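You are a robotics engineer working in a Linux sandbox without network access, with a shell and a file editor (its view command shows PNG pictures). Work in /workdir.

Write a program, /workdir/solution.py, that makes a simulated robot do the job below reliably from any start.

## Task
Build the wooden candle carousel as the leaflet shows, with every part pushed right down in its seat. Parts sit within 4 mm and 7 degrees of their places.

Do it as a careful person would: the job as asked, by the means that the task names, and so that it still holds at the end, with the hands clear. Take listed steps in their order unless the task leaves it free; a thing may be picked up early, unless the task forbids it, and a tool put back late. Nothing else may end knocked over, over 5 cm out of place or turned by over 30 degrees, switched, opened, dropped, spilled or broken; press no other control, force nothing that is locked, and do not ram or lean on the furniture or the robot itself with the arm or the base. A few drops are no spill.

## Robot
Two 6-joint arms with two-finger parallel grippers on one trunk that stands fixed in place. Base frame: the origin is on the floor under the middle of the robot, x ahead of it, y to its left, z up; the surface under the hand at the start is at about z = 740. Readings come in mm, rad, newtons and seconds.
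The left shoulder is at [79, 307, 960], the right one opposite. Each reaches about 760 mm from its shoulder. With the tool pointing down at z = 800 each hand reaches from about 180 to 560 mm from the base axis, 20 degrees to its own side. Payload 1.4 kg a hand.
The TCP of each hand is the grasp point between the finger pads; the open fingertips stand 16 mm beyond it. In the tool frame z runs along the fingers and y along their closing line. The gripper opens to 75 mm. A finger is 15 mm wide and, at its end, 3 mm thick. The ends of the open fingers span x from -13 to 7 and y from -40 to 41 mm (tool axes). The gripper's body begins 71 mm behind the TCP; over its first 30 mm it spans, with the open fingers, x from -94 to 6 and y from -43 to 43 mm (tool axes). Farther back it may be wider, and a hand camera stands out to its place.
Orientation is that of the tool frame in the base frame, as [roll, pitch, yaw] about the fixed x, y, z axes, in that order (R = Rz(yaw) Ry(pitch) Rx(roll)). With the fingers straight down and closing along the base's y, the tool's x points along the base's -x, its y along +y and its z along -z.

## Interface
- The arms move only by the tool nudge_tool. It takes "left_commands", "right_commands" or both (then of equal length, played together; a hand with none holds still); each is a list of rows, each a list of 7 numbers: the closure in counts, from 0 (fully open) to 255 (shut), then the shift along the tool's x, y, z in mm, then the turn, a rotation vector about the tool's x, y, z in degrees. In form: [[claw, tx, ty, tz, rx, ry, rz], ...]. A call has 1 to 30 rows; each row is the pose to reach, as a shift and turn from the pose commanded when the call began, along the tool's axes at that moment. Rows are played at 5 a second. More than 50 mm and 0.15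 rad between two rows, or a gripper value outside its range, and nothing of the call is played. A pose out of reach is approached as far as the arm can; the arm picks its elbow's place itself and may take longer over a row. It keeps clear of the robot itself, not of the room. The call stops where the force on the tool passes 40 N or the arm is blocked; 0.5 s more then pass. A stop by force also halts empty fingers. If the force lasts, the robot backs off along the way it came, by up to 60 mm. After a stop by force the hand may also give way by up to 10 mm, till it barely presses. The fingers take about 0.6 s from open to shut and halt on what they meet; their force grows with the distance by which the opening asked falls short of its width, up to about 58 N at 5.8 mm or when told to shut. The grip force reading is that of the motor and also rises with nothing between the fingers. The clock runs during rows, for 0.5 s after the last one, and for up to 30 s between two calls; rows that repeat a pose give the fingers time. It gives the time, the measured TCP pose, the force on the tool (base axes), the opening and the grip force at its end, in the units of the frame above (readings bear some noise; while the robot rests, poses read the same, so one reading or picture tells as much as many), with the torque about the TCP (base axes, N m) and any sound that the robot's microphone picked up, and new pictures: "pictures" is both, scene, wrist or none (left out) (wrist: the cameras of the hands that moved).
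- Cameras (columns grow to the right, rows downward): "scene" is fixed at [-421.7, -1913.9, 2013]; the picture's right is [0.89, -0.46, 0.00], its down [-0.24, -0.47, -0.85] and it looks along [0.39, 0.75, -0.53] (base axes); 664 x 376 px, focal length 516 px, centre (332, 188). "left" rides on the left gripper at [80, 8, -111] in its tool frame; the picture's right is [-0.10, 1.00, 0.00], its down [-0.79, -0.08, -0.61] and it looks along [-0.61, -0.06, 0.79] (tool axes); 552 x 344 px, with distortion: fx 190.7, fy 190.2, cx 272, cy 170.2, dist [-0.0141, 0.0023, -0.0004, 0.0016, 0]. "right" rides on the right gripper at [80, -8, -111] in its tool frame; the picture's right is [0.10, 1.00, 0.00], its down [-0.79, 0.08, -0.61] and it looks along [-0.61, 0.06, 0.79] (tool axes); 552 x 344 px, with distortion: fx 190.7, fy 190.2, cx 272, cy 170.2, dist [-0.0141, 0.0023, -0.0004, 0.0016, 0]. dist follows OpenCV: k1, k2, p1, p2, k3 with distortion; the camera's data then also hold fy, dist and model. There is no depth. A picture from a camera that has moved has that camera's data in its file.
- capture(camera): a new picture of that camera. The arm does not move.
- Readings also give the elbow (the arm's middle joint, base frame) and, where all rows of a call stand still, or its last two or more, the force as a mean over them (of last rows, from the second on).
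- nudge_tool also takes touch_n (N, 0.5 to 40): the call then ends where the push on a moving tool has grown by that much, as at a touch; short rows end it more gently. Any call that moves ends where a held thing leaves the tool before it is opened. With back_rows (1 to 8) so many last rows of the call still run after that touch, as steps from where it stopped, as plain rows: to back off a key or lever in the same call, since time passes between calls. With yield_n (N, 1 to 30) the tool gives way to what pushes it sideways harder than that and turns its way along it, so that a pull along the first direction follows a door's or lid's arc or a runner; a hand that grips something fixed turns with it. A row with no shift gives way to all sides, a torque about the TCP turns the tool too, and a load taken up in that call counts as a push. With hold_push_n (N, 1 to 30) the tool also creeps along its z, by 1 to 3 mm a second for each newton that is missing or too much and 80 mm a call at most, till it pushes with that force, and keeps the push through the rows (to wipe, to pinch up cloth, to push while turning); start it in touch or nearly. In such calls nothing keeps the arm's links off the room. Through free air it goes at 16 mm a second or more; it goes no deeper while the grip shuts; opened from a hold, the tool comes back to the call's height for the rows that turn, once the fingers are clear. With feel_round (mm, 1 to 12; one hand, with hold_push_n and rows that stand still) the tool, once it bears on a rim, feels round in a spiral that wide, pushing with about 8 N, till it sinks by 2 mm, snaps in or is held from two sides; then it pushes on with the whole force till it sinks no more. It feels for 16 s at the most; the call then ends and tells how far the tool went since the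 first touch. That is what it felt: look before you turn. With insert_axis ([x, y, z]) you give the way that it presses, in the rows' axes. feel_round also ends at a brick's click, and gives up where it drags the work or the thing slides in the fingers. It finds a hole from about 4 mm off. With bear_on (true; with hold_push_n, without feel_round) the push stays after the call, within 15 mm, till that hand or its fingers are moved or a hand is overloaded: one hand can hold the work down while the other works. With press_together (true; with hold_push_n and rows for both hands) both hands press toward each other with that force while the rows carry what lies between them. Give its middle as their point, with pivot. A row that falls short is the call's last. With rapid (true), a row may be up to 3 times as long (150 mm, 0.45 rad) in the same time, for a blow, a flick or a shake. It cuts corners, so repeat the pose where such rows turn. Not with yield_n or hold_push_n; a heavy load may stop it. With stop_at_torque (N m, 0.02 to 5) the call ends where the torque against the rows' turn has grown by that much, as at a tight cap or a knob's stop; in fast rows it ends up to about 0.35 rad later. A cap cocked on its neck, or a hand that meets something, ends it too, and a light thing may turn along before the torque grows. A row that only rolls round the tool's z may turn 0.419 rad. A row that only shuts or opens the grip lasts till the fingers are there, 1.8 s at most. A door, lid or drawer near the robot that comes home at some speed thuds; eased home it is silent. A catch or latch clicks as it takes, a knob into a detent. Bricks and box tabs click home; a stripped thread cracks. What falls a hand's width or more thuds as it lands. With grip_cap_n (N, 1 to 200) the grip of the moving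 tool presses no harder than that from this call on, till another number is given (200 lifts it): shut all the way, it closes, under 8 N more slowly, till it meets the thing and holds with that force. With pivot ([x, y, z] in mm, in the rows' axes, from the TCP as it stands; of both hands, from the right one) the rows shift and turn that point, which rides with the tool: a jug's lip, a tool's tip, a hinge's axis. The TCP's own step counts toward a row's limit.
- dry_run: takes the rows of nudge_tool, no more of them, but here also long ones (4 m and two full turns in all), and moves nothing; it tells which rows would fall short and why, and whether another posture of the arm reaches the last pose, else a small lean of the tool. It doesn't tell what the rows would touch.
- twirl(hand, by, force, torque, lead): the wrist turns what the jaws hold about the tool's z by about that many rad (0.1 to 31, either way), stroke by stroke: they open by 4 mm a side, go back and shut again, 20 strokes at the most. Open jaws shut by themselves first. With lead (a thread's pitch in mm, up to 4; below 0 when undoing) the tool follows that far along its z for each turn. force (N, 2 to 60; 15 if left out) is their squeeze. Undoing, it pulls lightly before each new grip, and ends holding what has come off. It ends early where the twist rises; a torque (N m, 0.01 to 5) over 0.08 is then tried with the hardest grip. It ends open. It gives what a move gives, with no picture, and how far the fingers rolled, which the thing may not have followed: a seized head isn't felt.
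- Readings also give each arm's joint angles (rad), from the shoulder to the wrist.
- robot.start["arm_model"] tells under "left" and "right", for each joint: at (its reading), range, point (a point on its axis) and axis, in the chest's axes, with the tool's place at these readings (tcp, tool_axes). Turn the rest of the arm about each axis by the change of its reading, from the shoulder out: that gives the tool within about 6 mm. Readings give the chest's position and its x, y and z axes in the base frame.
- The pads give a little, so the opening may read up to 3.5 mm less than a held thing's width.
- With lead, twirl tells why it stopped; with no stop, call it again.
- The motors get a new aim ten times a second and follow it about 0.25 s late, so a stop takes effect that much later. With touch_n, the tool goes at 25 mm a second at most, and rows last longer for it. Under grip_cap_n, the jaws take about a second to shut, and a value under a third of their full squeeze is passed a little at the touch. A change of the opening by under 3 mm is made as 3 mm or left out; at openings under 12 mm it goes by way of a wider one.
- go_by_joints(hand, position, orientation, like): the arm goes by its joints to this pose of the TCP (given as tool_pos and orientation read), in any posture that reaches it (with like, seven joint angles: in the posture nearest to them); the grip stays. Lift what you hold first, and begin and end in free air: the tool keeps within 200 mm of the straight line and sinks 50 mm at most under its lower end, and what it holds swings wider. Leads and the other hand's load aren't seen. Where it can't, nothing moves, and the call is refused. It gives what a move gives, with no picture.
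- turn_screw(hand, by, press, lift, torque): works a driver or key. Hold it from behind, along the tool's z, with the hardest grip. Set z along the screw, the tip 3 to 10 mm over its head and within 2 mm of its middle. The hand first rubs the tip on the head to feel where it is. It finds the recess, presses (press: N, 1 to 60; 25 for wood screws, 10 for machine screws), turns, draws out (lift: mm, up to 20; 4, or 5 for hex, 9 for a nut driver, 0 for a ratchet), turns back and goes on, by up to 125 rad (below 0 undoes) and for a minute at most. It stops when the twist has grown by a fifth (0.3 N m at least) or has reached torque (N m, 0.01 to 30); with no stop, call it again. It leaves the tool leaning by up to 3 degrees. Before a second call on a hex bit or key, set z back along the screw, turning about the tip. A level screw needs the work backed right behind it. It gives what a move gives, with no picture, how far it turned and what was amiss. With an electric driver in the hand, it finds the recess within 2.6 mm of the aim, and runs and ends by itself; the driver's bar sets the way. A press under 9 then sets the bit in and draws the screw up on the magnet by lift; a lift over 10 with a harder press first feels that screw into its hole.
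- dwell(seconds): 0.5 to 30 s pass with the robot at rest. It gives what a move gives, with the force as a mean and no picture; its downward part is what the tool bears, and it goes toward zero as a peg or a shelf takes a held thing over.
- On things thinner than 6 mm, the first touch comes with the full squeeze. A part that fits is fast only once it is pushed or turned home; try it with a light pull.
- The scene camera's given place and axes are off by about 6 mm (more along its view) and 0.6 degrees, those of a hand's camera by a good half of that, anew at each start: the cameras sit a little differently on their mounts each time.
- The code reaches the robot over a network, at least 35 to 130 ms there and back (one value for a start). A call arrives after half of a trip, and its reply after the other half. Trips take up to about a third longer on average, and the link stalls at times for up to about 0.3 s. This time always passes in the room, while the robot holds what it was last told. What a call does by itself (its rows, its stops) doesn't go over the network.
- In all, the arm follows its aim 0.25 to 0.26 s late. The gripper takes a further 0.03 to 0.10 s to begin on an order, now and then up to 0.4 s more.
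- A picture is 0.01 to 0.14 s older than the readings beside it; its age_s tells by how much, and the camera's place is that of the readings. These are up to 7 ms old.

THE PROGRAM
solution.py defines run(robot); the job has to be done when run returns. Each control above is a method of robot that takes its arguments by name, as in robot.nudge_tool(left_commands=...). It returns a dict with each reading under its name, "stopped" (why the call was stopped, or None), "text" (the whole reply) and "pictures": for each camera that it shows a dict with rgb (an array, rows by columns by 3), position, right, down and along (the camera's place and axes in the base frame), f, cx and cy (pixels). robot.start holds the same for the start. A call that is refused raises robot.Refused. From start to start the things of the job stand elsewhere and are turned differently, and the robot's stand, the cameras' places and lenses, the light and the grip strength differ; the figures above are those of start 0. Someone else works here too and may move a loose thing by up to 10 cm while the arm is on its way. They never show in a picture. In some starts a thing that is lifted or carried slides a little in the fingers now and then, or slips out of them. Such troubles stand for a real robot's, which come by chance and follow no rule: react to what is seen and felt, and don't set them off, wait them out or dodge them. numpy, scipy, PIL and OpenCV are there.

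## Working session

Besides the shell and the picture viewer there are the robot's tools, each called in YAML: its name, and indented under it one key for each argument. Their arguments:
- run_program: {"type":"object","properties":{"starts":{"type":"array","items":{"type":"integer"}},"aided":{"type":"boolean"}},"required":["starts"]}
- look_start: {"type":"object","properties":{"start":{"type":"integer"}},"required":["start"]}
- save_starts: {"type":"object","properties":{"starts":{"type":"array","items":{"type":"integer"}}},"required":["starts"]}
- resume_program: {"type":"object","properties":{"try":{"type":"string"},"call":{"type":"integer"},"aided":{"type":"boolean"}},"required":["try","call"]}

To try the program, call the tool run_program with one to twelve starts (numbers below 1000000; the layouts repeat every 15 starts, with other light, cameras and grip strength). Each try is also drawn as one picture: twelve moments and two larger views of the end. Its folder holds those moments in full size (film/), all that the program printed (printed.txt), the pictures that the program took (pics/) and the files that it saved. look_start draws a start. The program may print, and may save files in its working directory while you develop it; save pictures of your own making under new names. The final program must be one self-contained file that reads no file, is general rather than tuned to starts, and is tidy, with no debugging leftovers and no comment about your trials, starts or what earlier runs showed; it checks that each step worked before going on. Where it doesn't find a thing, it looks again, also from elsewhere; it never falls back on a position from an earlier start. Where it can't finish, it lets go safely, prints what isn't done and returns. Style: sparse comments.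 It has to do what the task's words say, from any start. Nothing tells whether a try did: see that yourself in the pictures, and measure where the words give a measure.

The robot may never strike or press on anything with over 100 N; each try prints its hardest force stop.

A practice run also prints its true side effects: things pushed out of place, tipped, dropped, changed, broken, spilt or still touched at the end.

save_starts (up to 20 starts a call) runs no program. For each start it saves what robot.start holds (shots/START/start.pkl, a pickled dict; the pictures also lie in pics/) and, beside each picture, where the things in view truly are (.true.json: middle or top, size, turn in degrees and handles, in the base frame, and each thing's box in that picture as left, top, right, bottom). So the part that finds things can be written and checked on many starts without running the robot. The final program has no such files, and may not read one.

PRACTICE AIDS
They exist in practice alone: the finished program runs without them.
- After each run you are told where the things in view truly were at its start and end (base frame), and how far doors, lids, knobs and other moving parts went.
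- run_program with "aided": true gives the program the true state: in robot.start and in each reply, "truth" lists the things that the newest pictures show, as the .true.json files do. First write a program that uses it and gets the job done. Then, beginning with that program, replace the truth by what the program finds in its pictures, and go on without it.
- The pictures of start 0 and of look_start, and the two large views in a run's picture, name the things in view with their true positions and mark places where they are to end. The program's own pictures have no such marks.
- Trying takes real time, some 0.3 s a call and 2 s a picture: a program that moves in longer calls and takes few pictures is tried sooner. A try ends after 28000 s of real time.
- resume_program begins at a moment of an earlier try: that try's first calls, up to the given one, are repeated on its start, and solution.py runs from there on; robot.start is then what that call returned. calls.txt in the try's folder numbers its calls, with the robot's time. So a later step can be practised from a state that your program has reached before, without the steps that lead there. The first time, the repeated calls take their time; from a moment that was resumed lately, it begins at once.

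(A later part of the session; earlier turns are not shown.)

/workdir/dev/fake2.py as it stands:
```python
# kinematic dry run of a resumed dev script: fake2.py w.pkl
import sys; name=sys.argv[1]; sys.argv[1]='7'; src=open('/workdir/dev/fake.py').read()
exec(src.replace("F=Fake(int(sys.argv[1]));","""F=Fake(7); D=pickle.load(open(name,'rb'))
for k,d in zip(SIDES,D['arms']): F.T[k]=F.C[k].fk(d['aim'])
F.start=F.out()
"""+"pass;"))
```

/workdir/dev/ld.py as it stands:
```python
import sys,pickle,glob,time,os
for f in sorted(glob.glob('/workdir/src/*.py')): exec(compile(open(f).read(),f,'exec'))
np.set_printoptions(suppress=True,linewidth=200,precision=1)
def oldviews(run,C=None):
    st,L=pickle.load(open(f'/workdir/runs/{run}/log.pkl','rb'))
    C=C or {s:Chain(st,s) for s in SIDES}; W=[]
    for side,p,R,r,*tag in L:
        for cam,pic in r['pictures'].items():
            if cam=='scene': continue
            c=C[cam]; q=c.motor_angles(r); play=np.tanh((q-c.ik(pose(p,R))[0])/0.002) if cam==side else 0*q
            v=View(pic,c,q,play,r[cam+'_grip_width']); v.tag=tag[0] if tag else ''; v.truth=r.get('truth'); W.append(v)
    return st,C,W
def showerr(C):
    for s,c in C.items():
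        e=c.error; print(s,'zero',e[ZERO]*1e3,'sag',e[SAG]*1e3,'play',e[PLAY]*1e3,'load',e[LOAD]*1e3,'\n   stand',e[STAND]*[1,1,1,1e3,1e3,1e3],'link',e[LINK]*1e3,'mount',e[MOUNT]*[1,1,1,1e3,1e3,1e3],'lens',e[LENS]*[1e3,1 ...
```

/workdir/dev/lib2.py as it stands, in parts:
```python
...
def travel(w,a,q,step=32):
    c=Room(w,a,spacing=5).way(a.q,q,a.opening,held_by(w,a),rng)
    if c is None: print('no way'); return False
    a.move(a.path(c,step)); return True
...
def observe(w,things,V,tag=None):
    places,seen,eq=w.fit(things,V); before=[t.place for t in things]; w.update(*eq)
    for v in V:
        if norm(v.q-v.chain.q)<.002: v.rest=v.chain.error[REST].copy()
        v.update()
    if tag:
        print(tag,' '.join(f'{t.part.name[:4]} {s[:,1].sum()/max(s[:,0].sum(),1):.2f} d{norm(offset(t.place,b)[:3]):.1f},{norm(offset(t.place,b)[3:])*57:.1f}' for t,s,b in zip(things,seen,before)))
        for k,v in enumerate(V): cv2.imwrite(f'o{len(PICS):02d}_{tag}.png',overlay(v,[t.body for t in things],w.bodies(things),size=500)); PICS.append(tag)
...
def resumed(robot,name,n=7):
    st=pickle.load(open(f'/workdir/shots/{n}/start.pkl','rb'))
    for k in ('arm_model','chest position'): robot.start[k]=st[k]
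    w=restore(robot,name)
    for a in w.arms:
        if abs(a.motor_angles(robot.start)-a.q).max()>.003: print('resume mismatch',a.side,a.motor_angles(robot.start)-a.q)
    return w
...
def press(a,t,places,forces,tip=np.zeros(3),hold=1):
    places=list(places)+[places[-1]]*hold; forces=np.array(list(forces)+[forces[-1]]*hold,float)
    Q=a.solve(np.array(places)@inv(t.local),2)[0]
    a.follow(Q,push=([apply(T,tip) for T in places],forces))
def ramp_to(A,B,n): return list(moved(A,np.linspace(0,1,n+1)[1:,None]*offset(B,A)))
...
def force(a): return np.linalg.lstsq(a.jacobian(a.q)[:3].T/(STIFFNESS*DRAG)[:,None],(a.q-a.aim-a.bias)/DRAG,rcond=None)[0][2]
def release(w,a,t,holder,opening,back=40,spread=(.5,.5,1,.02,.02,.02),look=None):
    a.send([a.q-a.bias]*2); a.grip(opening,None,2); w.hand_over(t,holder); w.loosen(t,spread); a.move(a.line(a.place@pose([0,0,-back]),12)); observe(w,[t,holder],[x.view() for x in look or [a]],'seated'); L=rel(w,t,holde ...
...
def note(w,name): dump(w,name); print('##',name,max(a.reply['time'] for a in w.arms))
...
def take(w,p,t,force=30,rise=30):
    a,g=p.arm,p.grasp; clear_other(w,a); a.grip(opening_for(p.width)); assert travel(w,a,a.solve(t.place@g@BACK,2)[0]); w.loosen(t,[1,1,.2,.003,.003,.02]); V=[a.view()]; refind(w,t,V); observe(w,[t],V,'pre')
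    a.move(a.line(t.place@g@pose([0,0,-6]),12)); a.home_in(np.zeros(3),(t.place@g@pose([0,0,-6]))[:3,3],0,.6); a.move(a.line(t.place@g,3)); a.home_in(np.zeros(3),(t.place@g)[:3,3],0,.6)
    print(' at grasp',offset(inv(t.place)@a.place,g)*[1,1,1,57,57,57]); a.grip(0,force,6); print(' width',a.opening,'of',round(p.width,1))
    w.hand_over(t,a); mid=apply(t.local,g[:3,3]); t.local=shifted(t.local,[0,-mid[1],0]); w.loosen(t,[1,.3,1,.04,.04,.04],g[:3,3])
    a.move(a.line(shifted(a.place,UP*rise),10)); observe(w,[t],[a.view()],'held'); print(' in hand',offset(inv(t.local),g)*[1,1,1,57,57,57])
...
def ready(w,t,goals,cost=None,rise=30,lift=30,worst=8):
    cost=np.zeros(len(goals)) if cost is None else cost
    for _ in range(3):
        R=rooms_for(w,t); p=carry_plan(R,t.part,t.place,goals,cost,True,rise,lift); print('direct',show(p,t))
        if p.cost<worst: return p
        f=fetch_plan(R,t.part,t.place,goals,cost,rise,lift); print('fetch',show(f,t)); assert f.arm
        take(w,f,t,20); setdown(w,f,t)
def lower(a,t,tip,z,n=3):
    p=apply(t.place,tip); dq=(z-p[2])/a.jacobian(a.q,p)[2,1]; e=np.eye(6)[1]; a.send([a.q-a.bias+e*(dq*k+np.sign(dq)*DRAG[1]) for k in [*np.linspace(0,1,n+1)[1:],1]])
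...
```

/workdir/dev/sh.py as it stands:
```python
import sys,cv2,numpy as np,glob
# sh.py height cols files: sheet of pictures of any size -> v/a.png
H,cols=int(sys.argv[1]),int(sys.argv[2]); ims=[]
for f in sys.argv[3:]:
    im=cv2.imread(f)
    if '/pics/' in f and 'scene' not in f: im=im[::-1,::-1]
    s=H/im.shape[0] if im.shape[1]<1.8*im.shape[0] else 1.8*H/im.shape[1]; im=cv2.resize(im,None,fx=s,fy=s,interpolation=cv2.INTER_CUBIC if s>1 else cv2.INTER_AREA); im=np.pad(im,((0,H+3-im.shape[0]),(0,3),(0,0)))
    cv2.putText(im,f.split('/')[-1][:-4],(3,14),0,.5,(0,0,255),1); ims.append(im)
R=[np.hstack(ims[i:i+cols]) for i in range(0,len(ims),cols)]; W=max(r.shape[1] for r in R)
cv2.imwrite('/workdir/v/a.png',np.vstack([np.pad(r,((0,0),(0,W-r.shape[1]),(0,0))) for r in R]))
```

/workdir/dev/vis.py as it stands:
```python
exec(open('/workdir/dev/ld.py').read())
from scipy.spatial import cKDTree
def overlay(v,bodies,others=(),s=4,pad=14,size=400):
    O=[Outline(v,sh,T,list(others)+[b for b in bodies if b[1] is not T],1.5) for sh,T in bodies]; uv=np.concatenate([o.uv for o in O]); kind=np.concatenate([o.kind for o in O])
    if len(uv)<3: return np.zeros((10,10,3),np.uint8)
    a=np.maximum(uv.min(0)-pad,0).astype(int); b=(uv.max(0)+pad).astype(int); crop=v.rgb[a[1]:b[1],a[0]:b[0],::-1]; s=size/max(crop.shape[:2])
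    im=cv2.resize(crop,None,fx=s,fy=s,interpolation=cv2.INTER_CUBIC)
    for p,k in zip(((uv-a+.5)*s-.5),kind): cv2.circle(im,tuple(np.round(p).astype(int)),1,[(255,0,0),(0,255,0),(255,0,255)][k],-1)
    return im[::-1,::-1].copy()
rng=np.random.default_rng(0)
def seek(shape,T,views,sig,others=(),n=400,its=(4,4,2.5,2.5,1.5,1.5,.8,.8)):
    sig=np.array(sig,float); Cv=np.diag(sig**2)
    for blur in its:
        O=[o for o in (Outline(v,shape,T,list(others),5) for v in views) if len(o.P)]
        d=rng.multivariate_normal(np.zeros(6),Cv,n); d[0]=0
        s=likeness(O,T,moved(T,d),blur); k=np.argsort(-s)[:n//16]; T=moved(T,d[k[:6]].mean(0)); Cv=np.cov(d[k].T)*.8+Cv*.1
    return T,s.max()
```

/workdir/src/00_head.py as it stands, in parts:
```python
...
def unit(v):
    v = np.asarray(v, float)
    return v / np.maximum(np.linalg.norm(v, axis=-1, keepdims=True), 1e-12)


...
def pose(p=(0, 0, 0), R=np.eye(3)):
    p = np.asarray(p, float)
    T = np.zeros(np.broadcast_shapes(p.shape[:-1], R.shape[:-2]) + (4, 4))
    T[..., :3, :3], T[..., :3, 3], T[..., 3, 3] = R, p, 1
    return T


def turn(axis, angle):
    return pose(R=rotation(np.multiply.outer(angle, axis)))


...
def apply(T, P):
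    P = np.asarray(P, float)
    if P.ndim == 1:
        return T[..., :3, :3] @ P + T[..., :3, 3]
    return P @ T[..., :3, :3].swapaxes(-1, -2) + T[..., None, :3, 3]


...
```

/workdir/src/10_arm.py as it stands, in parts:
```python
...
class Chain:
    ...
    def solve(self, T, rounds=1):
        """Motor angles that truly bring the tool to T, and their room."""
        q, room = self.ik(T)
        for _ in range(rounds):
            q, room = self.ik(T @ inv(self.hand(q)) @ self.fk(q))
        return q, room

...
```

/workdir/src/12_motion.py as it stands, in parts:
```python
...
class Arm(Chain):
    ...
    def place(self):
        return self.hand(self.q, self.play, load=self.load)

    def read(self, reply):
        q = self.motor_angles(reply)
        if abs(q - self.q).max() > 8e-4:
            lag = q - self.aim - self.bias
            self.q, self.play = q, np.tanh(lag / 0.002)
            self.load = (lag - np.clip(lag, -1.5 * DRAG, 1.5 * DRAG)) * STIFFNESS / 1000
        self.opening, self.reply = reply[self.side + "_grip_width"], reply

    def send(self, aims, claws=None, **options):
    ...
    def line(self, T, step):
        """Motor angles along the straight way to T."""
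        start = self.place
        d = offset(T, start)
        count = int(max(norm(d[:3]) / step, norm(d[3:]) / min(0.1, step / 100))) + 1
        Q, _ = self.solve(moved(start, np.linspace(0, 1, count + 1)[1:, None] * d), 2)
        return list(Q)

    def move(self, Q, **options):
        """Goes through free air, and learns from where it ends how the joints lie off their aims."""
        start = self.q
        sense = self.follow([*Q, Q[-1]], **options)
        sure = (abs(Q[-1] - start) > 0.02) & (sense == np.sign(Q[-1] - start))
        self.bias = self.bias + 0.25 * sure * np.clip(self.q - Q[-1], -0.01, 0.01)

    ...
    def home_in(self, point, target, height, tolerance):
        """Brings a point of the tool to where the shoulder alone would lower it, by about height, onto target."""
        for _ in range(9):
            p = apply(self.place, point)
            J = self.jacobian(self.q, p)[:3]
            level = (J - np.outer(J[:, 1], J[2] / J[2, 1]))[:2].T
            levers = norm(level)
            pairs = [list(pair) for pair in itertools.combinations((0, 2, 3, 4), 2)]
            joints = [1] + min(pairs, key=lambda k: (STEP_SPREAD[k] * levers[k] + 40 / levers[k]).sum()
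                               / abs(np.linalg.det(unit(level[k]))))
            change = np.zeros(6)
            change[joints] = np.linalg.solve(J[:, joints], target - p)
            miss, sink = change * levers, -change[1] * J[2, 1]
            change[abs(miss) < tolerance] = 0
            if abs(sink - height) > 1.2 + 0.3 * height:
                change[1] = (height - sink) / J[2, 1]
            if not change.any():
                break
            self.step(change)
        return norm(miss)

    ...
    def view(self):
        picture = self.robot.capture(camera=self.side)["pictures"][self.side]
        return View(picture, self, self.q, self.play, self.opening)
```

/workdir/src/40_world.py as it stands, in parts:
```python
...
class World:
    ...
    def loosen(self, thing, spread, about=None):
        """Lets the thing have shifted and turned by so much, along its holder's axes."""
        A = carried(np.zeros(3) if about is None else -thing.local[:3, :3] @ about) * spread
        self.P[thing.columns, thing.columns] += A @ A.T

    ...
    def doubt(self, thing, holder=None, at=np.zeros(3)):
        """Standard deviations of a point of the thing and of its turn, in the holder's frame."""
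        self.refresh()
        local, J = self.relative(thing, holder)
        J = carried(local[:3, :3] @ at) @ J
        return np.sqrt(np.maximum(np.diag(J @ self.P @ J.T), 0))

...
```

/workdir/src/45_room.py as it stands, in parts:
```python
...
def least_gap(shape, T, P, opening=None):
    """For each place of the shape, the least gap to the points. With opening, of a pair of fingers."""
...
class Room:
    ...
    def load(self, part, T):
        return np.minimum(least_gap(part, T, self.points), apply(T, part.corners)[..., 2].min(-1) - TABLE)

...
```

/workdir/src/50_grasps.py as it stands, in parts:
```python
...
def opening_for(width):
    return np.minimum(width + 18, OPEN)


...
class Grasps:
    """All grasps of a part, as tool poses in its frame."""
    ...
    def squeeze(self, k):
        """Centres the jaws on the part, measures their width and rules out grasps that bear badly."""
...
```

resume_program:
  try: "021_start7"
  call: 318
  aided: true

```text
start 7: the program ran to its end; ended at 571 s after 62 calls; force stops 0; side effects: none; picture: runs/027_start7/film.png
truly, at the start (base frame, mm): carousel base middle [430.0, -208.0, 758.0], turned -89.0 degrees; spindle middle [458.0, 68.0, 839.0], turned -90.0 degrees; white turntable middle [654.0, 151.0, 753.0], turned 98.0 degrees; green tree middle [354.0, 194.0, 771.0], turned 179.0 degrees; green tree middle [578.0, -67.0, 771.0], turned -8.0 degrees; green tree middle [327.0, 109.0, 771.0], turned -100.0 degrees; turned pillar middle [460.0, 120.0, 825.0], turned -90.0 degrees; turned pillar middle [460.0, 16.0, 825.0], turned -90.0 degrees; crossbar middle [635.0, -221.0, 747.0], turned -100.0 degrees; red hub middle [539.0, 188.0, 759.0], turned 141.0 degrees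; vane middle [335.0, -369.0, 747.0], turned 8.0 degrees; vane middle [504.0, -386.0, 747.0], turned -141.0 degrees; vane middle [321.0, -527.0, 747.0], turned 138.0 degrees; vane middle [599.0, -469.0, 747.0], turned 59.0 degrees; vane middle [507.0, -656.0, 751.0], turned -16.0 degrees; vane middle [497.0, -554.0, 751.0], turned -81.0 degrees
truly, at the end (base frame, mm): carousel base middle [430.0, -207.0, 758.0], turned -89.0 degrees; spindle middle [430.0, -208.0, 839.0], turned 171.0 degrees; white turntable middle [430.0, -208.0, 797.0], turned -111.0 degrees; green tree middle [435.0, -242.0, 815.0], turned -81.0 degrees; green tree middle [457.0, -187.0, 816.0], turned -167.0 degrees; green tree middle [398.0, -196.0, 816.0], turned 146.0 degrees; turned pillar middle [429.0, -129.0, 821.0], turned -97.0 degrees; turned pillar middle [432.0, -285.0, 821.0], turned -138.0 degrees; crossbar middle [431.0, -208.0, 887.0], turned -89.0 degrees; red hub middle [539.0, 188.0, 759.0], turned 141.0 degrees; vane middle [335.0, -369.0, 747.0], turned 8.0 degrees; vane middle [504.0, -386.0, 747.0], turned -141.0 degrees; vane middle [321.0, -527.0, 747.0], turned 138.0 degrees; vane middle [507.0, -656.0, 751.0], turned -16.0 degrees; vane middle [497.0, -554.0, 751.0], turned -81.0 degrees; red candle middle [460.0, 172.0, 778.0], turned -90.0 degrees
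predrag cros 0.89 d0.4,0.1
/workdir/src/12_motion.py:103: RuntimeWarning: divide by zero encountered in scalar divide
  joints = [1] + min(pairs, key=lambda k: (STEP_SPREAD[k] * levers[k] + 40 / levers[k]).sum()
 tip [-59.6  -8.7   0.7] 2.6566627340689917
dragged cros 0.89 d5.5,0.7
 moved [-54.6  -6.4  -0.1   0.   -0.   -0.7]
## w0.pkl 511.1
direct right c2.6 w24 at [27.  0. 19.] tilt 30->30 to [ 442. -199.  881.]
## w1.pkl 511.1
pre cros 0.86 d2.4,0.1
 at grasp [ 0.4  0.5 -0.9  0.1  0.9  0. ]
 width 23.2 of 24.0
held cros 0.81 d1.4,0.6
 in hand [-0.  -0.1 -1.1  0.5  0.8  0.3]
hover cros 0.81 d0.3,0.1 spin 0.29 d0.1,0.2 pill 0.00 d0.1,0.0 pill 0.66 d0.1,0.2
over cros 0.83 d0.2,0.0 spin 0.44 d0.0,0.0 pill 0.00 d0.0,0.0 pill 0.48 d0.1,0.1
 over spindle 0.6 [ 0.5 -2.6  2.8] [2.1 0.8 0.4]
 on spindle [-1.  -1.4 -8. ] 0.6677110795241719
pegs cros 0.86 d0.4,0.1 spin 0.85 d0.1,0.4 pill 0.00 d0.1,0.0 pill 0.58 d0.2,0.1
  over pegs [0.5 0.3 4.4] [-0.5  0.   9.6] 0.0
  near peg [-1.3 -0.1 -5.6] [-1.9 -0.3 -0.4] 0.8
  level [-1.2 -2.7 -9.3] [ -1.6  -2.9 -10.2] 2.7
  down [ -0.7  -1.3 -16.4] [  0.7  -1.4 -16.5] 11.5
  eased [ -0.1  -1.5 -16.7] [  1.3  -1.6 -16.4] 0.7
seated cros 0.67 d0.5,0.7 base 0.67 d0.2,0.0
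SEATED [  0.8   0.2 140.1] lean [0.2 0.3]
yaw 0.28018162978854805
## w2.pkl 571.0
```

View /workdir/runs/027_start7/film.png

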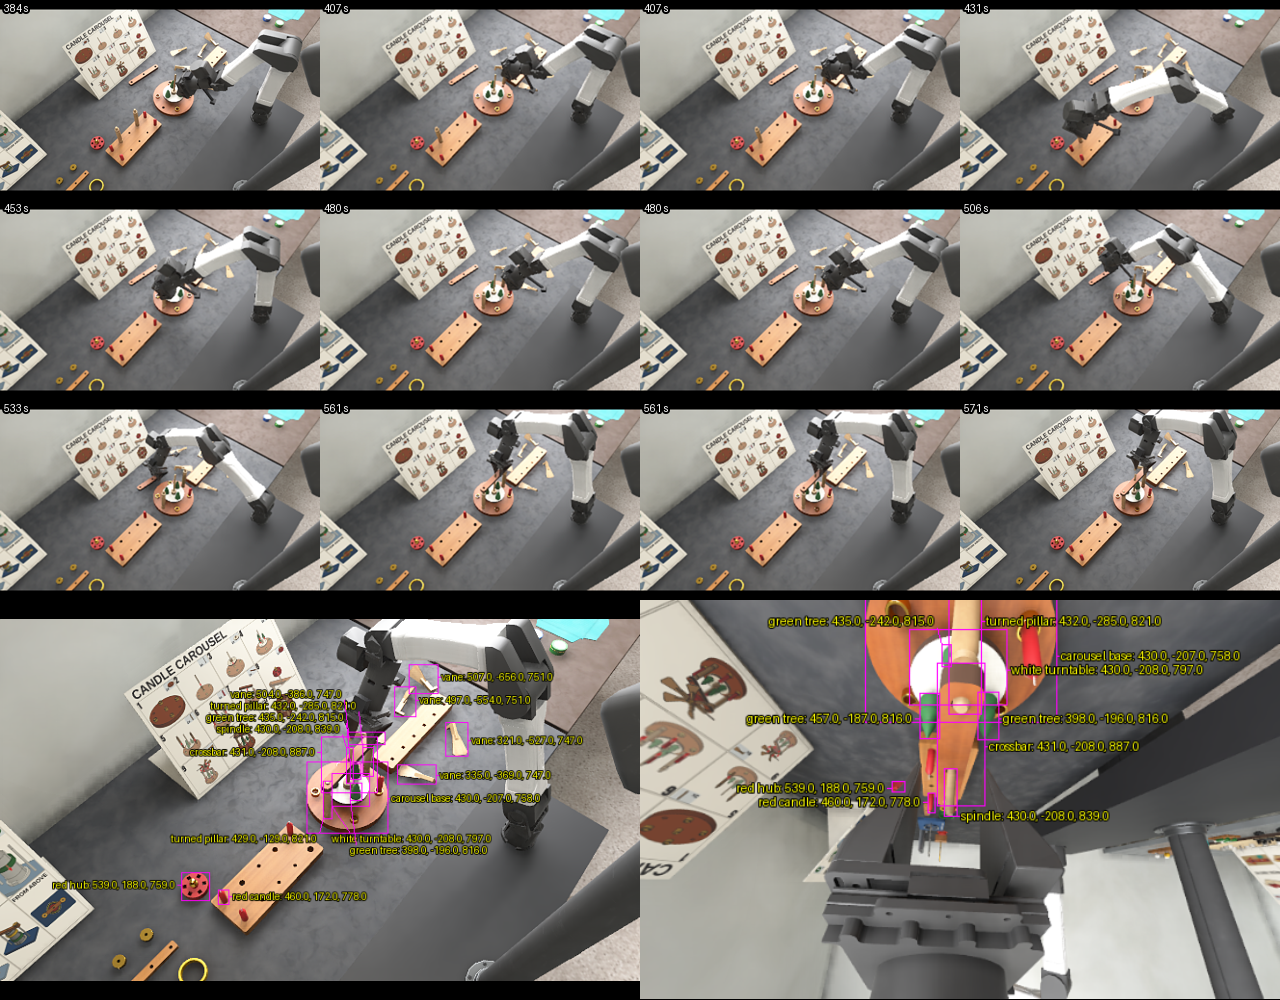

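```bash
cd /workdir && tail -3 runs/027_start7/calls.txt && ls runs/027_start7 && python3 - <<'E'
exec(open('/workdir/dev/ld.py').read())
D=pickle.load(open('runs/027_start7/w2.pkl','rb'))
for n,l,h in D['things']: print(n,l[:3,3],l[:3,2].round(2),h)
print(len(D['clutter']))
E
cat dev/mk7.py; ls start0 start0/pics
```

```text
378 569.6 s nudge_tool
379 571.0 s nudge_tool
380 571.1 s capture
calls.txt
film
film.png
o00_predrag.png
o01_dragged.png
o02_pre.png
o03_held.png
o04_hover.png
o05_over.png
o06_pegs.png
o07_seated.png
pics
printed.txt
solution.py
w0.pkl
w1.pkl
w2.pkl
base [ 441.6 -199.4  740.3] [-0.  0.  1.] None
turntable [-0.4 -0.7 44.9] [0. 0. 1.] 0
hub [542.  198.9 740.9] [-0.  0.  1.] None
crossbar [  0.8   0.2 140.1] [0. 0. 1.] 0
board [ 435.5 -471.3  741.3] [-0.  0.  1.] None
rack [435.4  76.6 739.7] [-0.  0.  1.] None
spindle [0.6 0.1 4.4] [ 0. -0.  1.] 0
pillar [-78.   0.   6.] [0. 0. 1.] 0
pillar [78.1  0.   6. ] [ 0. -0.  1.] 0
candle [-104.2  -29.9    4.2] [-0.  0.  1.] 5
candle [-104.1   30.1    4. ] [-0.  0.  1.] 5
candle [ 48.7 -55.8  19.4] [-0. -0.  1.] 0
candle [104.2  30.    3.6] [0. 0. 1.] 5
tree [-17.  -29.4   1. ] [0. 0. 1.] 1
tree [-17.   29.4   1. ] [0. 0. 1.] 1
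tree [34.  0.  1.] [0. 0. 1.] 1
vane [ 307.9 -371.5  754.2] [0.1 0.5 0.8] None
vane [ 551.3 -348.8  753.7] [ 0.2 -0.5  0.9] None
vane [ 372.2 -549.   754.4] [-0.5 -0.3  0.8] None
vane [ 596.6 -496.   753.9] [-0.4  0.4  0.8] None
vane [ 487.2 -639.   745.1] [0.2 1.  0.1] None
vane [ 506.  -504.2  745.5] [1.  0.2 0.1] None
9591
exec(open('/workdir/dev/lib2.py').read())
class R_: pass
st,L=pickle.load(open('runs/008_start7/log.pkl','rb')); rb=R_(); rb.start=st
A=arms_of(rb,'runs/008_start7/err.pkl'); C={a.side:a for a in A}
W=[View(l['pic'],C[l['side']],l['q'][l['side']],l['play'][l['side']],l['w'][l['side']]) for l in L]+oldviews('004_start7',C)[2][::6]
t=time.time(); P,ag=calibrate(A,W); print(time.time()-t)
for a in A: a.error[REST]=0
w=World(A,P); F=pickle.load(open('v/fit1.pkl','rb'))
for k,p in dict(base=BASE,turntable=TURNTABLE,hub=HUB,bar=CROSSBAR,board=BOARD,rack=RACK).items(): w.add(p,F[k][0],ON_TABLE)
rack=w.things[-1]
for p,l in IN_RACK: w.add(p,l,[.5,.5,.3,.015,.015,0],rack)
def near(X,d,n=14):
    V=[v for v in W if norm(v.eye-X)<d and v.inside(v.project(np.array(X,float)),10) and not hides(v.hand_bodies(),v.eye,np.array([X],float),0)[0]]
    return sorted(V,key=lambda v:norm(v.eye-X))[:n]
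for X in ((578,-67),(354,194),(327,109)): w.add(TREE,seek(TREE,pose([X[0]+7,X[1]+7,740]),near((*X,770),300,5),[6,6,0,0,0,0])[0],[2,2,.3,.003,.003,0])
for t in truths(7):
    if t['name']=='vane':
        row=np.array((-0.21,-0.49,0.845) if t['tilt']<50 else (0.131,-0.988,0.081)); R=rotation(unit(np.cross(row,UP))*np.arccos(unit(row)[2])); R=rotation(UP*(t['yaw']*DEG-np.arctan2(R[1,0],R[0,0])))@R
        T=pose(R=R); T[:3,3]=np.array(t['centre'])+[5,7,0]-R@VANE.middle; T[2,3]=740+(14.3 if t['tilt']<50 else 5.6)
        T,s=seek(VANE,T,near(t['centre'],400,6),[6,6,.5,.02,.02,.1]); w.add(VANE,T,[2,2,1,.03,.03,.05])
for t in w.things:
    V=near(t.middle,450,8); b=t.place; pl,seen,eq=w.fit([t],V); w.update(*eq)
    print(t.part.name,t.place[:3,3],np.arctan2(t.place[1,0],t.place[0,0])/DEG,len(V),(seen[...,1].sum()/seen[...,0].sum()).round(2),offset(t.place,b)*[1,1,1,57,57,57],w.doubt(t)*[1,1,1,57,57,57])
c=w.things[0].place[:3,3]
w.clutter=thinned(np.r_[Shape([Block([(x,c[1]+y,z) for x,z in ((700,740),(790,1020),(900,740)) for y in (-230,230)])]).surface,Shape([box((250,800),(330,900),(740,860))]).surface],12)
dump(w,'v/w7.pkl')
start0:
pics

start0/pics:
000_left.json
000_left.png
000_right.json
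000_right.png
000_scene.json
000_scene.png
```

```bash
cd /workdir && export OMP_NUM_THREADS=1 OPENBLAS_NUM_THREADS=1 && sed -i 's|/ abs(np.linalg.det(unit(level\[k\]))))|/ (abs(np.linalg.det(unit(level[k]))) + 1e-6))|; s|levers = norm(level)$|levers = norm(level) + 1e-6|' src/12_motion.py && cat >> dev/lib2.py <<'E'
def hub_in(w,p,t,sp,bar):
    a=p.arm; O=np.zeros(3); top=lambda: apply(sp.place,[0,0,189]); at=lambda z: pose(top()+UP*z,p.goal[:3,:3])
    assert travel(w,a,a.solve(at(18)@inv(t.local),2)[0]); w.loosen(sp,[0,0,0,.004,.004,0]); observe(w,[t,sp,bar],[a.view()],'hover')
    for k in range(5):
        a.move(a.line(at(5)@inv(t.local),8)); observe(w,[t,sp,bar],[a.view()],'over'); d=unit(a.place[:3,2]*[1,1,0])*[0,1.8,-1.8,3.6,-3.6][k]
        m=a.home_in(apply(t.local,O),top()+d,4,.4); print(' over spindle',round(m,1),apply(t.place,O)-top(),w.doubt(t,sp)[:3])
        lower(a,t,O,top()[2]-7,4); print(' on spindle',apply(t.place,O)-top(),force(a))
        if (apply(t.place,O)-top())[2]<-4.5: break
    say=lambda s: print(' ',s,apply(t.place,O)-top(),round(force(a),1),t.place[:2,2]/DEG)
    C=t.place; D=at(-14); press(a,t,ramp_to(C,D,3)+[D],[-UP*2]*4); say('14')
    E=at(-24); press(a,t,ramp_to(D,E,3)+[E]*2,[-UP*2]*3+[-UP*5]*2); say('down'); a.send([a.q-a.bias]*2); say('eased'); observe(w,[t,sp,bar],[a.view()],'in')
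    release(w,a,t,sp,opening_for(p.width),35)
E
cat > solution.py <<'E'
exec(open('/workdir/dev/lib2.py').read())
def run(robot):
    w=resumed(robot,'/workdir/runs/027_start7/w2.pkl'); L,R=w.arms; base=w.all(BASE)[0]; sp=w.all(SPINDLE)[0]; t=w.all(HUB)[0]; bar=w.all(CROSSBAR)[0]
    p=ready(w,t,sp.place@pose([0,0,175])@turn(UP,np.arange(0,360,15)*DEG),lift=35); note(w,'w1.pkl')
    take(w,p,t,45); hub_in(w,p,t,sp,bar); note(w,'w2.pkl')
E
time python3 dev/fake2.py runs/027_start7/w2.pkl 2>&1 | tail -30
```

```text
Traceback (most recent call last):
  File "/workdir/dev/fake2.py", line 3, in <module>
    exec(src.replace("F=Fake(int(sys.argv[1]));","""F=Fake(7); D=pickle.load(open(name,'rb'))
    ~~~~^^^^^^^^^^^^^^^^^^^^^^^^^^^^^^^^^^^^^^^^^^^^^^^^^^^^^^^^^^^^^^^^^^^^^^^^^^^^^^^^^^^^^
  File "<string>", line 29, in <module>
FileNotFoundError: [Errno 2] No such file or directory: 'runs/027_start7/w2.pkl'
real	0m1.153s
user	0m0.800s
sys	0m0.177s
```

```bash
cd /workdir && export OMP_NUM_THREADS=1 OPENBLAS_NUM_THREADS=1 && time python3 dev/fake2.py /workdir/runs/027_start7/w2.pkl 2>&1 | tail -30
```

```text
pre hub 0.09 d0.7,1.1
 at grasp [-0.  -0.7  0.5 -4.4  0.  -0.5]
 width 0.0 of 18.0
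held hub 0.05 d0.9,0.8
 in hand [ 0.  -0.3 -0.2 -3.9  0.2 -1.2]
 down [-0.4 -0.6 -1.  -0.5  0.3  0.4]
refound hub [ 21.5 -25.5   0.2   2.2   1.2 -13.9] -0.07
laid hub 0.08 d0.9,0.2
 lies [ 22.1 -26.2   0.3   2.2   1.2 -14.2]
direct right c1.2 w18 at [-5.  0. 35.] tilt 32->30 to [ 442. -202.  920.]
## w1.pkl 40.00000000000001
refound hub [-58.   33.3   0.    0.   -0.   34.8] 0.14
pre hub 0.06 d0.9,0.4
 at grasp [ 1.3  0.1  7.9  2.6 -0.6 -0.4]
 width 0.0 of 18.0
held hub 0.05 d3.8,4.8
 in hand [ 1.7 -0.7  7.7 -1.9 -1.9 -1.6]
hover hub 0.05 d0.9,1.2 spin 0.08 d0.1,0.1 cros 0.04 d1.1,0.2
over hub 0.06 d0.2,0.4 spin 0.01 d0.0,0.0 cros 0.09 d0.2,0.1
 over spindle 3.5 [-1.6 -1.4  8.2] [0.5 1.1 0.6]
 on spindle [ -3.   -1.3 -13.5] 0.5910374683484285
  14 [ -6.3  -2.1 -19.2] 0.6 [ 1.3 -0.6]
  down [-20.4  -5.  -51.1] 0.7 [5.7 1. ]
  eased [-20.3  -4.5 -51.7] 0.7 [6.  0.9]
in hub 0.06 d0.1,0.2 spin 0.28 d0.0,0.0 cros 0.03 d0.0,0.0
seated hub 0.06 d0.5,1.0 spin 0.07 d0.0,0.1
SEATED [  0.3 -20.5 136.2] lean [0.8 6.4]
yaw 89.61622500381173
## w2.pkl 106.8
ok, time 107.8
real	0m10.970s
user	0m10.342s
sys	0m0.284s
```

resume_program:
  try: "027_start7"
  call: 380
  aided: true

```text
start 7: the program ran to its end; ended at 660 s after 58 calls; force stops 0; side effects: none; picture: runs/028_start7/film.png
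truly, at the start (base frame, mm): carousel base middle [430.0, -208.0, 758.0], turned -89.0 degrees; spindle middle [458.0, 68.0, 839.0], turned -90.0 degrees; white turntable middle [654.0, 151.0, 753.0], turned 98.0 degrees; green tree middle [354.0, 194.0, 771.0], turned 179.0 degrees; green tree middle [578.0, -67.0, 771.0], turned -8.0 degrees; green tree middle [327.0, 109.0, 771.0], turned -100.0 degrees; turned pillar middle [460.0, 120.0, 825.0], turned -90.0 degrees; turned pillar middle [460.0, 16.0, 825.0], turned -90.0 degrees; crossbar middle [635.0, -221.0, 747.0], turned -100.0 degrees; red hub middle [539.0, 188.0, 759.0], turned 141.0 degrees; vane middle [335.0, -369.0, 747.0], turned 8.0 degrees; vane middle [504.0, -386.0, 747.0], turned -141.0 degrees; vane middle [321.0, -527.0, 747.0], turned 138.0 degrees; vane middle [599.0, -469.0, 747.0], turned 59.0 degrees; vane middle [507.0, -656.0, 751.0], turned -16.0 degrees; vane middle [497.0, -554.0, 751.0], turned -81.0 degrees
truly, at the end (base frame, mm): carousel base middle [430.0, -207.0, 758.0], turned -89.0 degrees; spindle middle [430.0, -208.0, 839.0], turned 171.0 degrees; white turntable middle [430.0, -208.0, 797.0], turned -111.0 degrees; green tree middle [435.0, -242.0, 815.0], turned -81.0 degrees; green tree middle [457.0, -187.0, 816.0], turned -167.0 degrees; green tree middle [398.0, -196.0, 816.0], turned 146.0 degrees; turned pillar middle [429.0, -129.0, 821.0], turned -97.0 degrees; turned pillar middle [432.0, -285.0, 821.0], turned -138.0 degrees; crossbar middle [431.0, -208.0, 887.0], turned -89.0 degrees; red hub middle [431.0, -209.0, 931.0], turned 115.0 degrees; vane middle [335.0, -369.0, 747.0], turned 8.0 degrees; vane middle [504.0, -386.0, 747.0], turned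 -141.0 degrees; vane middle [321.0, -527.0, 747.0], turned 138.0 degrees; vane middle [599.0, -469.0, 747.0], turned 59.0 degrees; vane middle [497.0, -554.0, 751.0], turned -81.0 degrees; red candle middle [460.0, 172.0, 778.0], turned -90.0 degrees
direct none
fetch left c2.3 w18 at [-0.  1. 34.] tilt 8->8 to [319. 175. 740.]
pre hub 0.73 d0.2,0.1
 at grasp [ 0.1 -0.  -1.7 -0.3  0.3  0.1]
 width 16.8 of 18.0
held hub 0.63 d1.1,0.6
 in hand [-0.6  1.6 -2.4 -0.6  0.3  0.1]
 down [-0.2  0.4  1.3 -0.   0.4  0.1]
laid hub 0.57 d5.0,0.5
 lies [ 1.3  4.8  0.4  0.2 -0.4 -0.2]
direct right c1.2 w18 at [-5.  1. 35.] tilt 30->30 to [ 442. -202.  920.]
## w1.pkl 614.1
pre hub 0.69 d1.3,0.4
 at grasp [-0.3  0.6  0.1 -0.2  0.5  0. ]
 width 16.8 of 18.0
held hub 0.64 d1.4,0.5
 in hand [ 0.4  0.1 -0.9 -0.2 -0.  -0.1]
hover hub 0.59 d0.7,0.6 spin 0.68 d0.3,0.1 cros 0.83 d0.1,1.1
over hub 0.60 d0.3,0.2 spin 0.76 d0.1,0.1 cros 0.81 d0.2,0.2
 over spindle 0.3 [-0.1  0.1  2.5] [0.2 0.9 0.3]
 on spindle [-0.7 -0.9 -8.1] 1.586930025616005
  14 [ -4.4  -0.9 -19.1] 2.3 [ 1.4 -0.2]
  down [  5.7   1.  -20.2] 10.8 [-0.9 -0.7]
  eased [  6.6   1.6 -19.6] -0.1 [-1.2 -0.9]
in hub 0.41 d1.5,0.3 spin 0.75 d0.1,0.0 cros 0.75 d0.6,0.3
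seated hub 0.57 d3.8,0.3 spin 0.74 d0.1,0.1
SEATED [ -0.6   2.3 166.7] lean [-0.2 -0.7]
yaw 104.63747577618885
## w2.pkl 660.1
```

```bash
cd /workdir && export OMP_NUM_THREADS=1 OPENBLAS_NUM_THREADS=1 && tail -2 runs/028_start7/calls.txt; python3 dev/sh.py 330 4 runs/028_start7/o0[3-8]*.png $(ls runs/028_start7/pics/*right.png | tail -2); python3 - <<'E'
exec(open('/workdir/dev/ld.py').read())
G=Grasps(VANE); k=np.nonzero(G.exact)[0]; G.squeeze(k); k=k[np.isfinite(G.cost[k])]; print(len(k))
back=inv(VANE_HOLES[0]); P=np.concatenate([apply(back,HUB.surface)]+[apply(back@h,VANE.surface) for h in VANE_HOLES[1:]]).astype(np.float32)
T=G.poses[k]; f=np.minimum(least_gap(FINGER,T,P,np.full(len(k),18.)),least_gap(FINGER,T,P,np.full(len(k),9.5))); b=least_gap(BODY,T,P)
tilt=np.arctan2(-T[:,2,0],-T[:,2,2])/DEG; out=np.sign(T[:,1,1])
for o in (1,-1):
  for t in np.unique(tilt.round(1)):
    m=(out==o)&(abs(tilt-t)<.2)
    if m.any() and -50<t<80: print(o,t,'z.x',T[m][0,0,2].round(2),' '.join(f'{x:.1f}' for x in f[m]),'body',b[m].min().round(), 'tcp',T[m][f[m].argmax(),:3,3])
E
```

```text
437 660.1 s nudge_tool
438 660.1 s capture
536
1 -22.5 z.x -0.38 -0.6 1.3 2.7 5.4 4.0 body 30.0 tcp [15.2  0.  18.8]
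1 -15.0 z.x -0.26 -1.3 1.3 1.3 2.7 2.7 4.0 0.4 body 30.0 tcp [13.7  0.  19.4]
1 -7.5 z.x -0.13 -0.0 -0.0 1.3 2.7 4.0 4.0 1.8 body 30.0 tcp [ 6.2  0.  19.8]
1 0.0 z.x 0.0 -0.0 -0.0 1.3 1.3 4.0 4.0 body 30.0 tcp [ 4.7  0.  20. ]
1 7.5 z.x 0.13 -0.0 -0.0 1.3 1.3 2.7 2.7 4.5 body 30.0 tcp [16.  0. 17.]
1 15.0 z.x 0.26 -0.9 -0.9 0.4 0.4 2.7 2.7 4.5 4.5 body 30.0 tcp [15.1  0.  12.7]
1 22.5 z.x 0.38 -1.3 -0.0 0.1 0.4 1.3 1.3 4.5 5.9 body 30.0 tcp [13.5  0.  16.4]
1 30.0 z.x 0.5 -0.9 0.4 -0.0 1.3 1.3 1.8 5.9 5.9 body 30.0 tcp [13.7  0.  12. ]
1 37.5 z.x 0.61 -0.9 1.4 -0.0 1.8 0.6 1.8 5.9 5.9 body 26.0 tcp [13.1  0.  11.6]
1 45.0 z.x 0.71 -1.3 1.8 0.1 1.8 0.4 1.8 4.5 4.5 body 8.0 tcp [12.5  0.  11. ]
1 52.5 z.x 0.79 -1.7 0.4 -1.3 0.4 -0.9 0.4 1.8 1.8 body -8.0 tcp [12.   0.  10.4]
1 60.0 z.x 0.87 -1.7 -0.9 -1.5 -0.9 -1.3 -0.9 0.1 0.1 body -9.0 tcp [11.6  0.   9.7]
1 67.5 z.x 0.92 -1.7 -2.5 -1.5 -2.3 -1.3 -1.9 -2.3 -1.7 body -4.0 tcp [-6.8  0.  13.2]
1 75.0 z.x 0.97 -2.3 -2.5 -2.3 -2.3 -2.3 -2.1 -4.3 -2.7 body -4.0 tcp [-1.4  0.  11.7]
-1 -45.0 z.x 0.71 -6.7 -6.7 -6.7 -6.7 -7.9 -6.7 -6.6 body -14.0 tcp [ 9.7  0.  13.8]
-1 -37.5 z.x 0.61 -6.6 -6.7 -6.7 -6.7 -6.4 -6.0 -6.7 -5.7 body -9.0 tcp [10.6  0.  14.7]
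-1 -30.0 z.x 0.5 -2.6 -1.7 -2.0 -1.3 -1.3 -1.3 -2.7 -2.1 body 4.0 tcp [-2.6  0.  18.1]
-1 -22.5 z.x 0.38 -1.3 -1.3 -1.3 -1.3 -1.3 -1.3 -2.0 -0.5 body 14.0 tcp [12.9  0.  16.1]
-1 -15.0 z.x 0.26 -1.3 -1.1 -1.3 0.1 -1.3 0.1 0.1 1.4 body 27.0 tcp [14.1  0.  16.6]
-1 -7.5 z.x 0.13 -0.7 0.2 -0.3 1.1 -0.1 1.8 2.1 3.5 body 30.0 tcp [15.4  0.  16.9]
-1 0.0 z.x -0.0 -0.3 -0.0 -0.1 1.3 0.5 3.0 2.6 4.2 body 30.0 tcp [16.7  0.  17. ]
-1 7.5 z.x -0.13 -0.1 -0.0 0.5 2.7 1.8 4.0 2.4 4.9 body 30.0 tcp [18.  0. 17.]
-1 15.0 z.x -0.26 -1.3 1.3 1.3 2.7 2.2 4.0 1.4 4.0 body 30.0 tcp [12.5  0.  19.8]
-1 22.5 z.x -0.38 -1.3 1.3 1.3 2.7 2.7 5.4 1.3 4.0 body 30.0 tcp [14.   0.  19.3]
-1 30.0 z.x -0.5 -0.9 1.3 -0.0 2.7 1.3 5.4 1.4 5.4 body 30.0 tcp [15.4  0.  18.7]
-1 37.5 z.x -0.61 -1.3 1.3 0.1 2.7 1.3 4.0 body 30.0 tcp [16.8  0.  17.9]
-1 45.0 z.x -0.71 -0.9 -0.0 -0.0 2.7 1.3 4.0 body 30.0 tcp [18.  0. 17.]
-1 52.5 z.x -0.79 -0.9 -0.0 -0.0 1.3 1.3 4.0 6.8 body 30.0 tcp [24.7  1.  13.4]
-1 60.0 z.x -0.87 -0.1 0.4 0.4 5.4 body 30.0 tcp [25.5  1.3 12.3]
```

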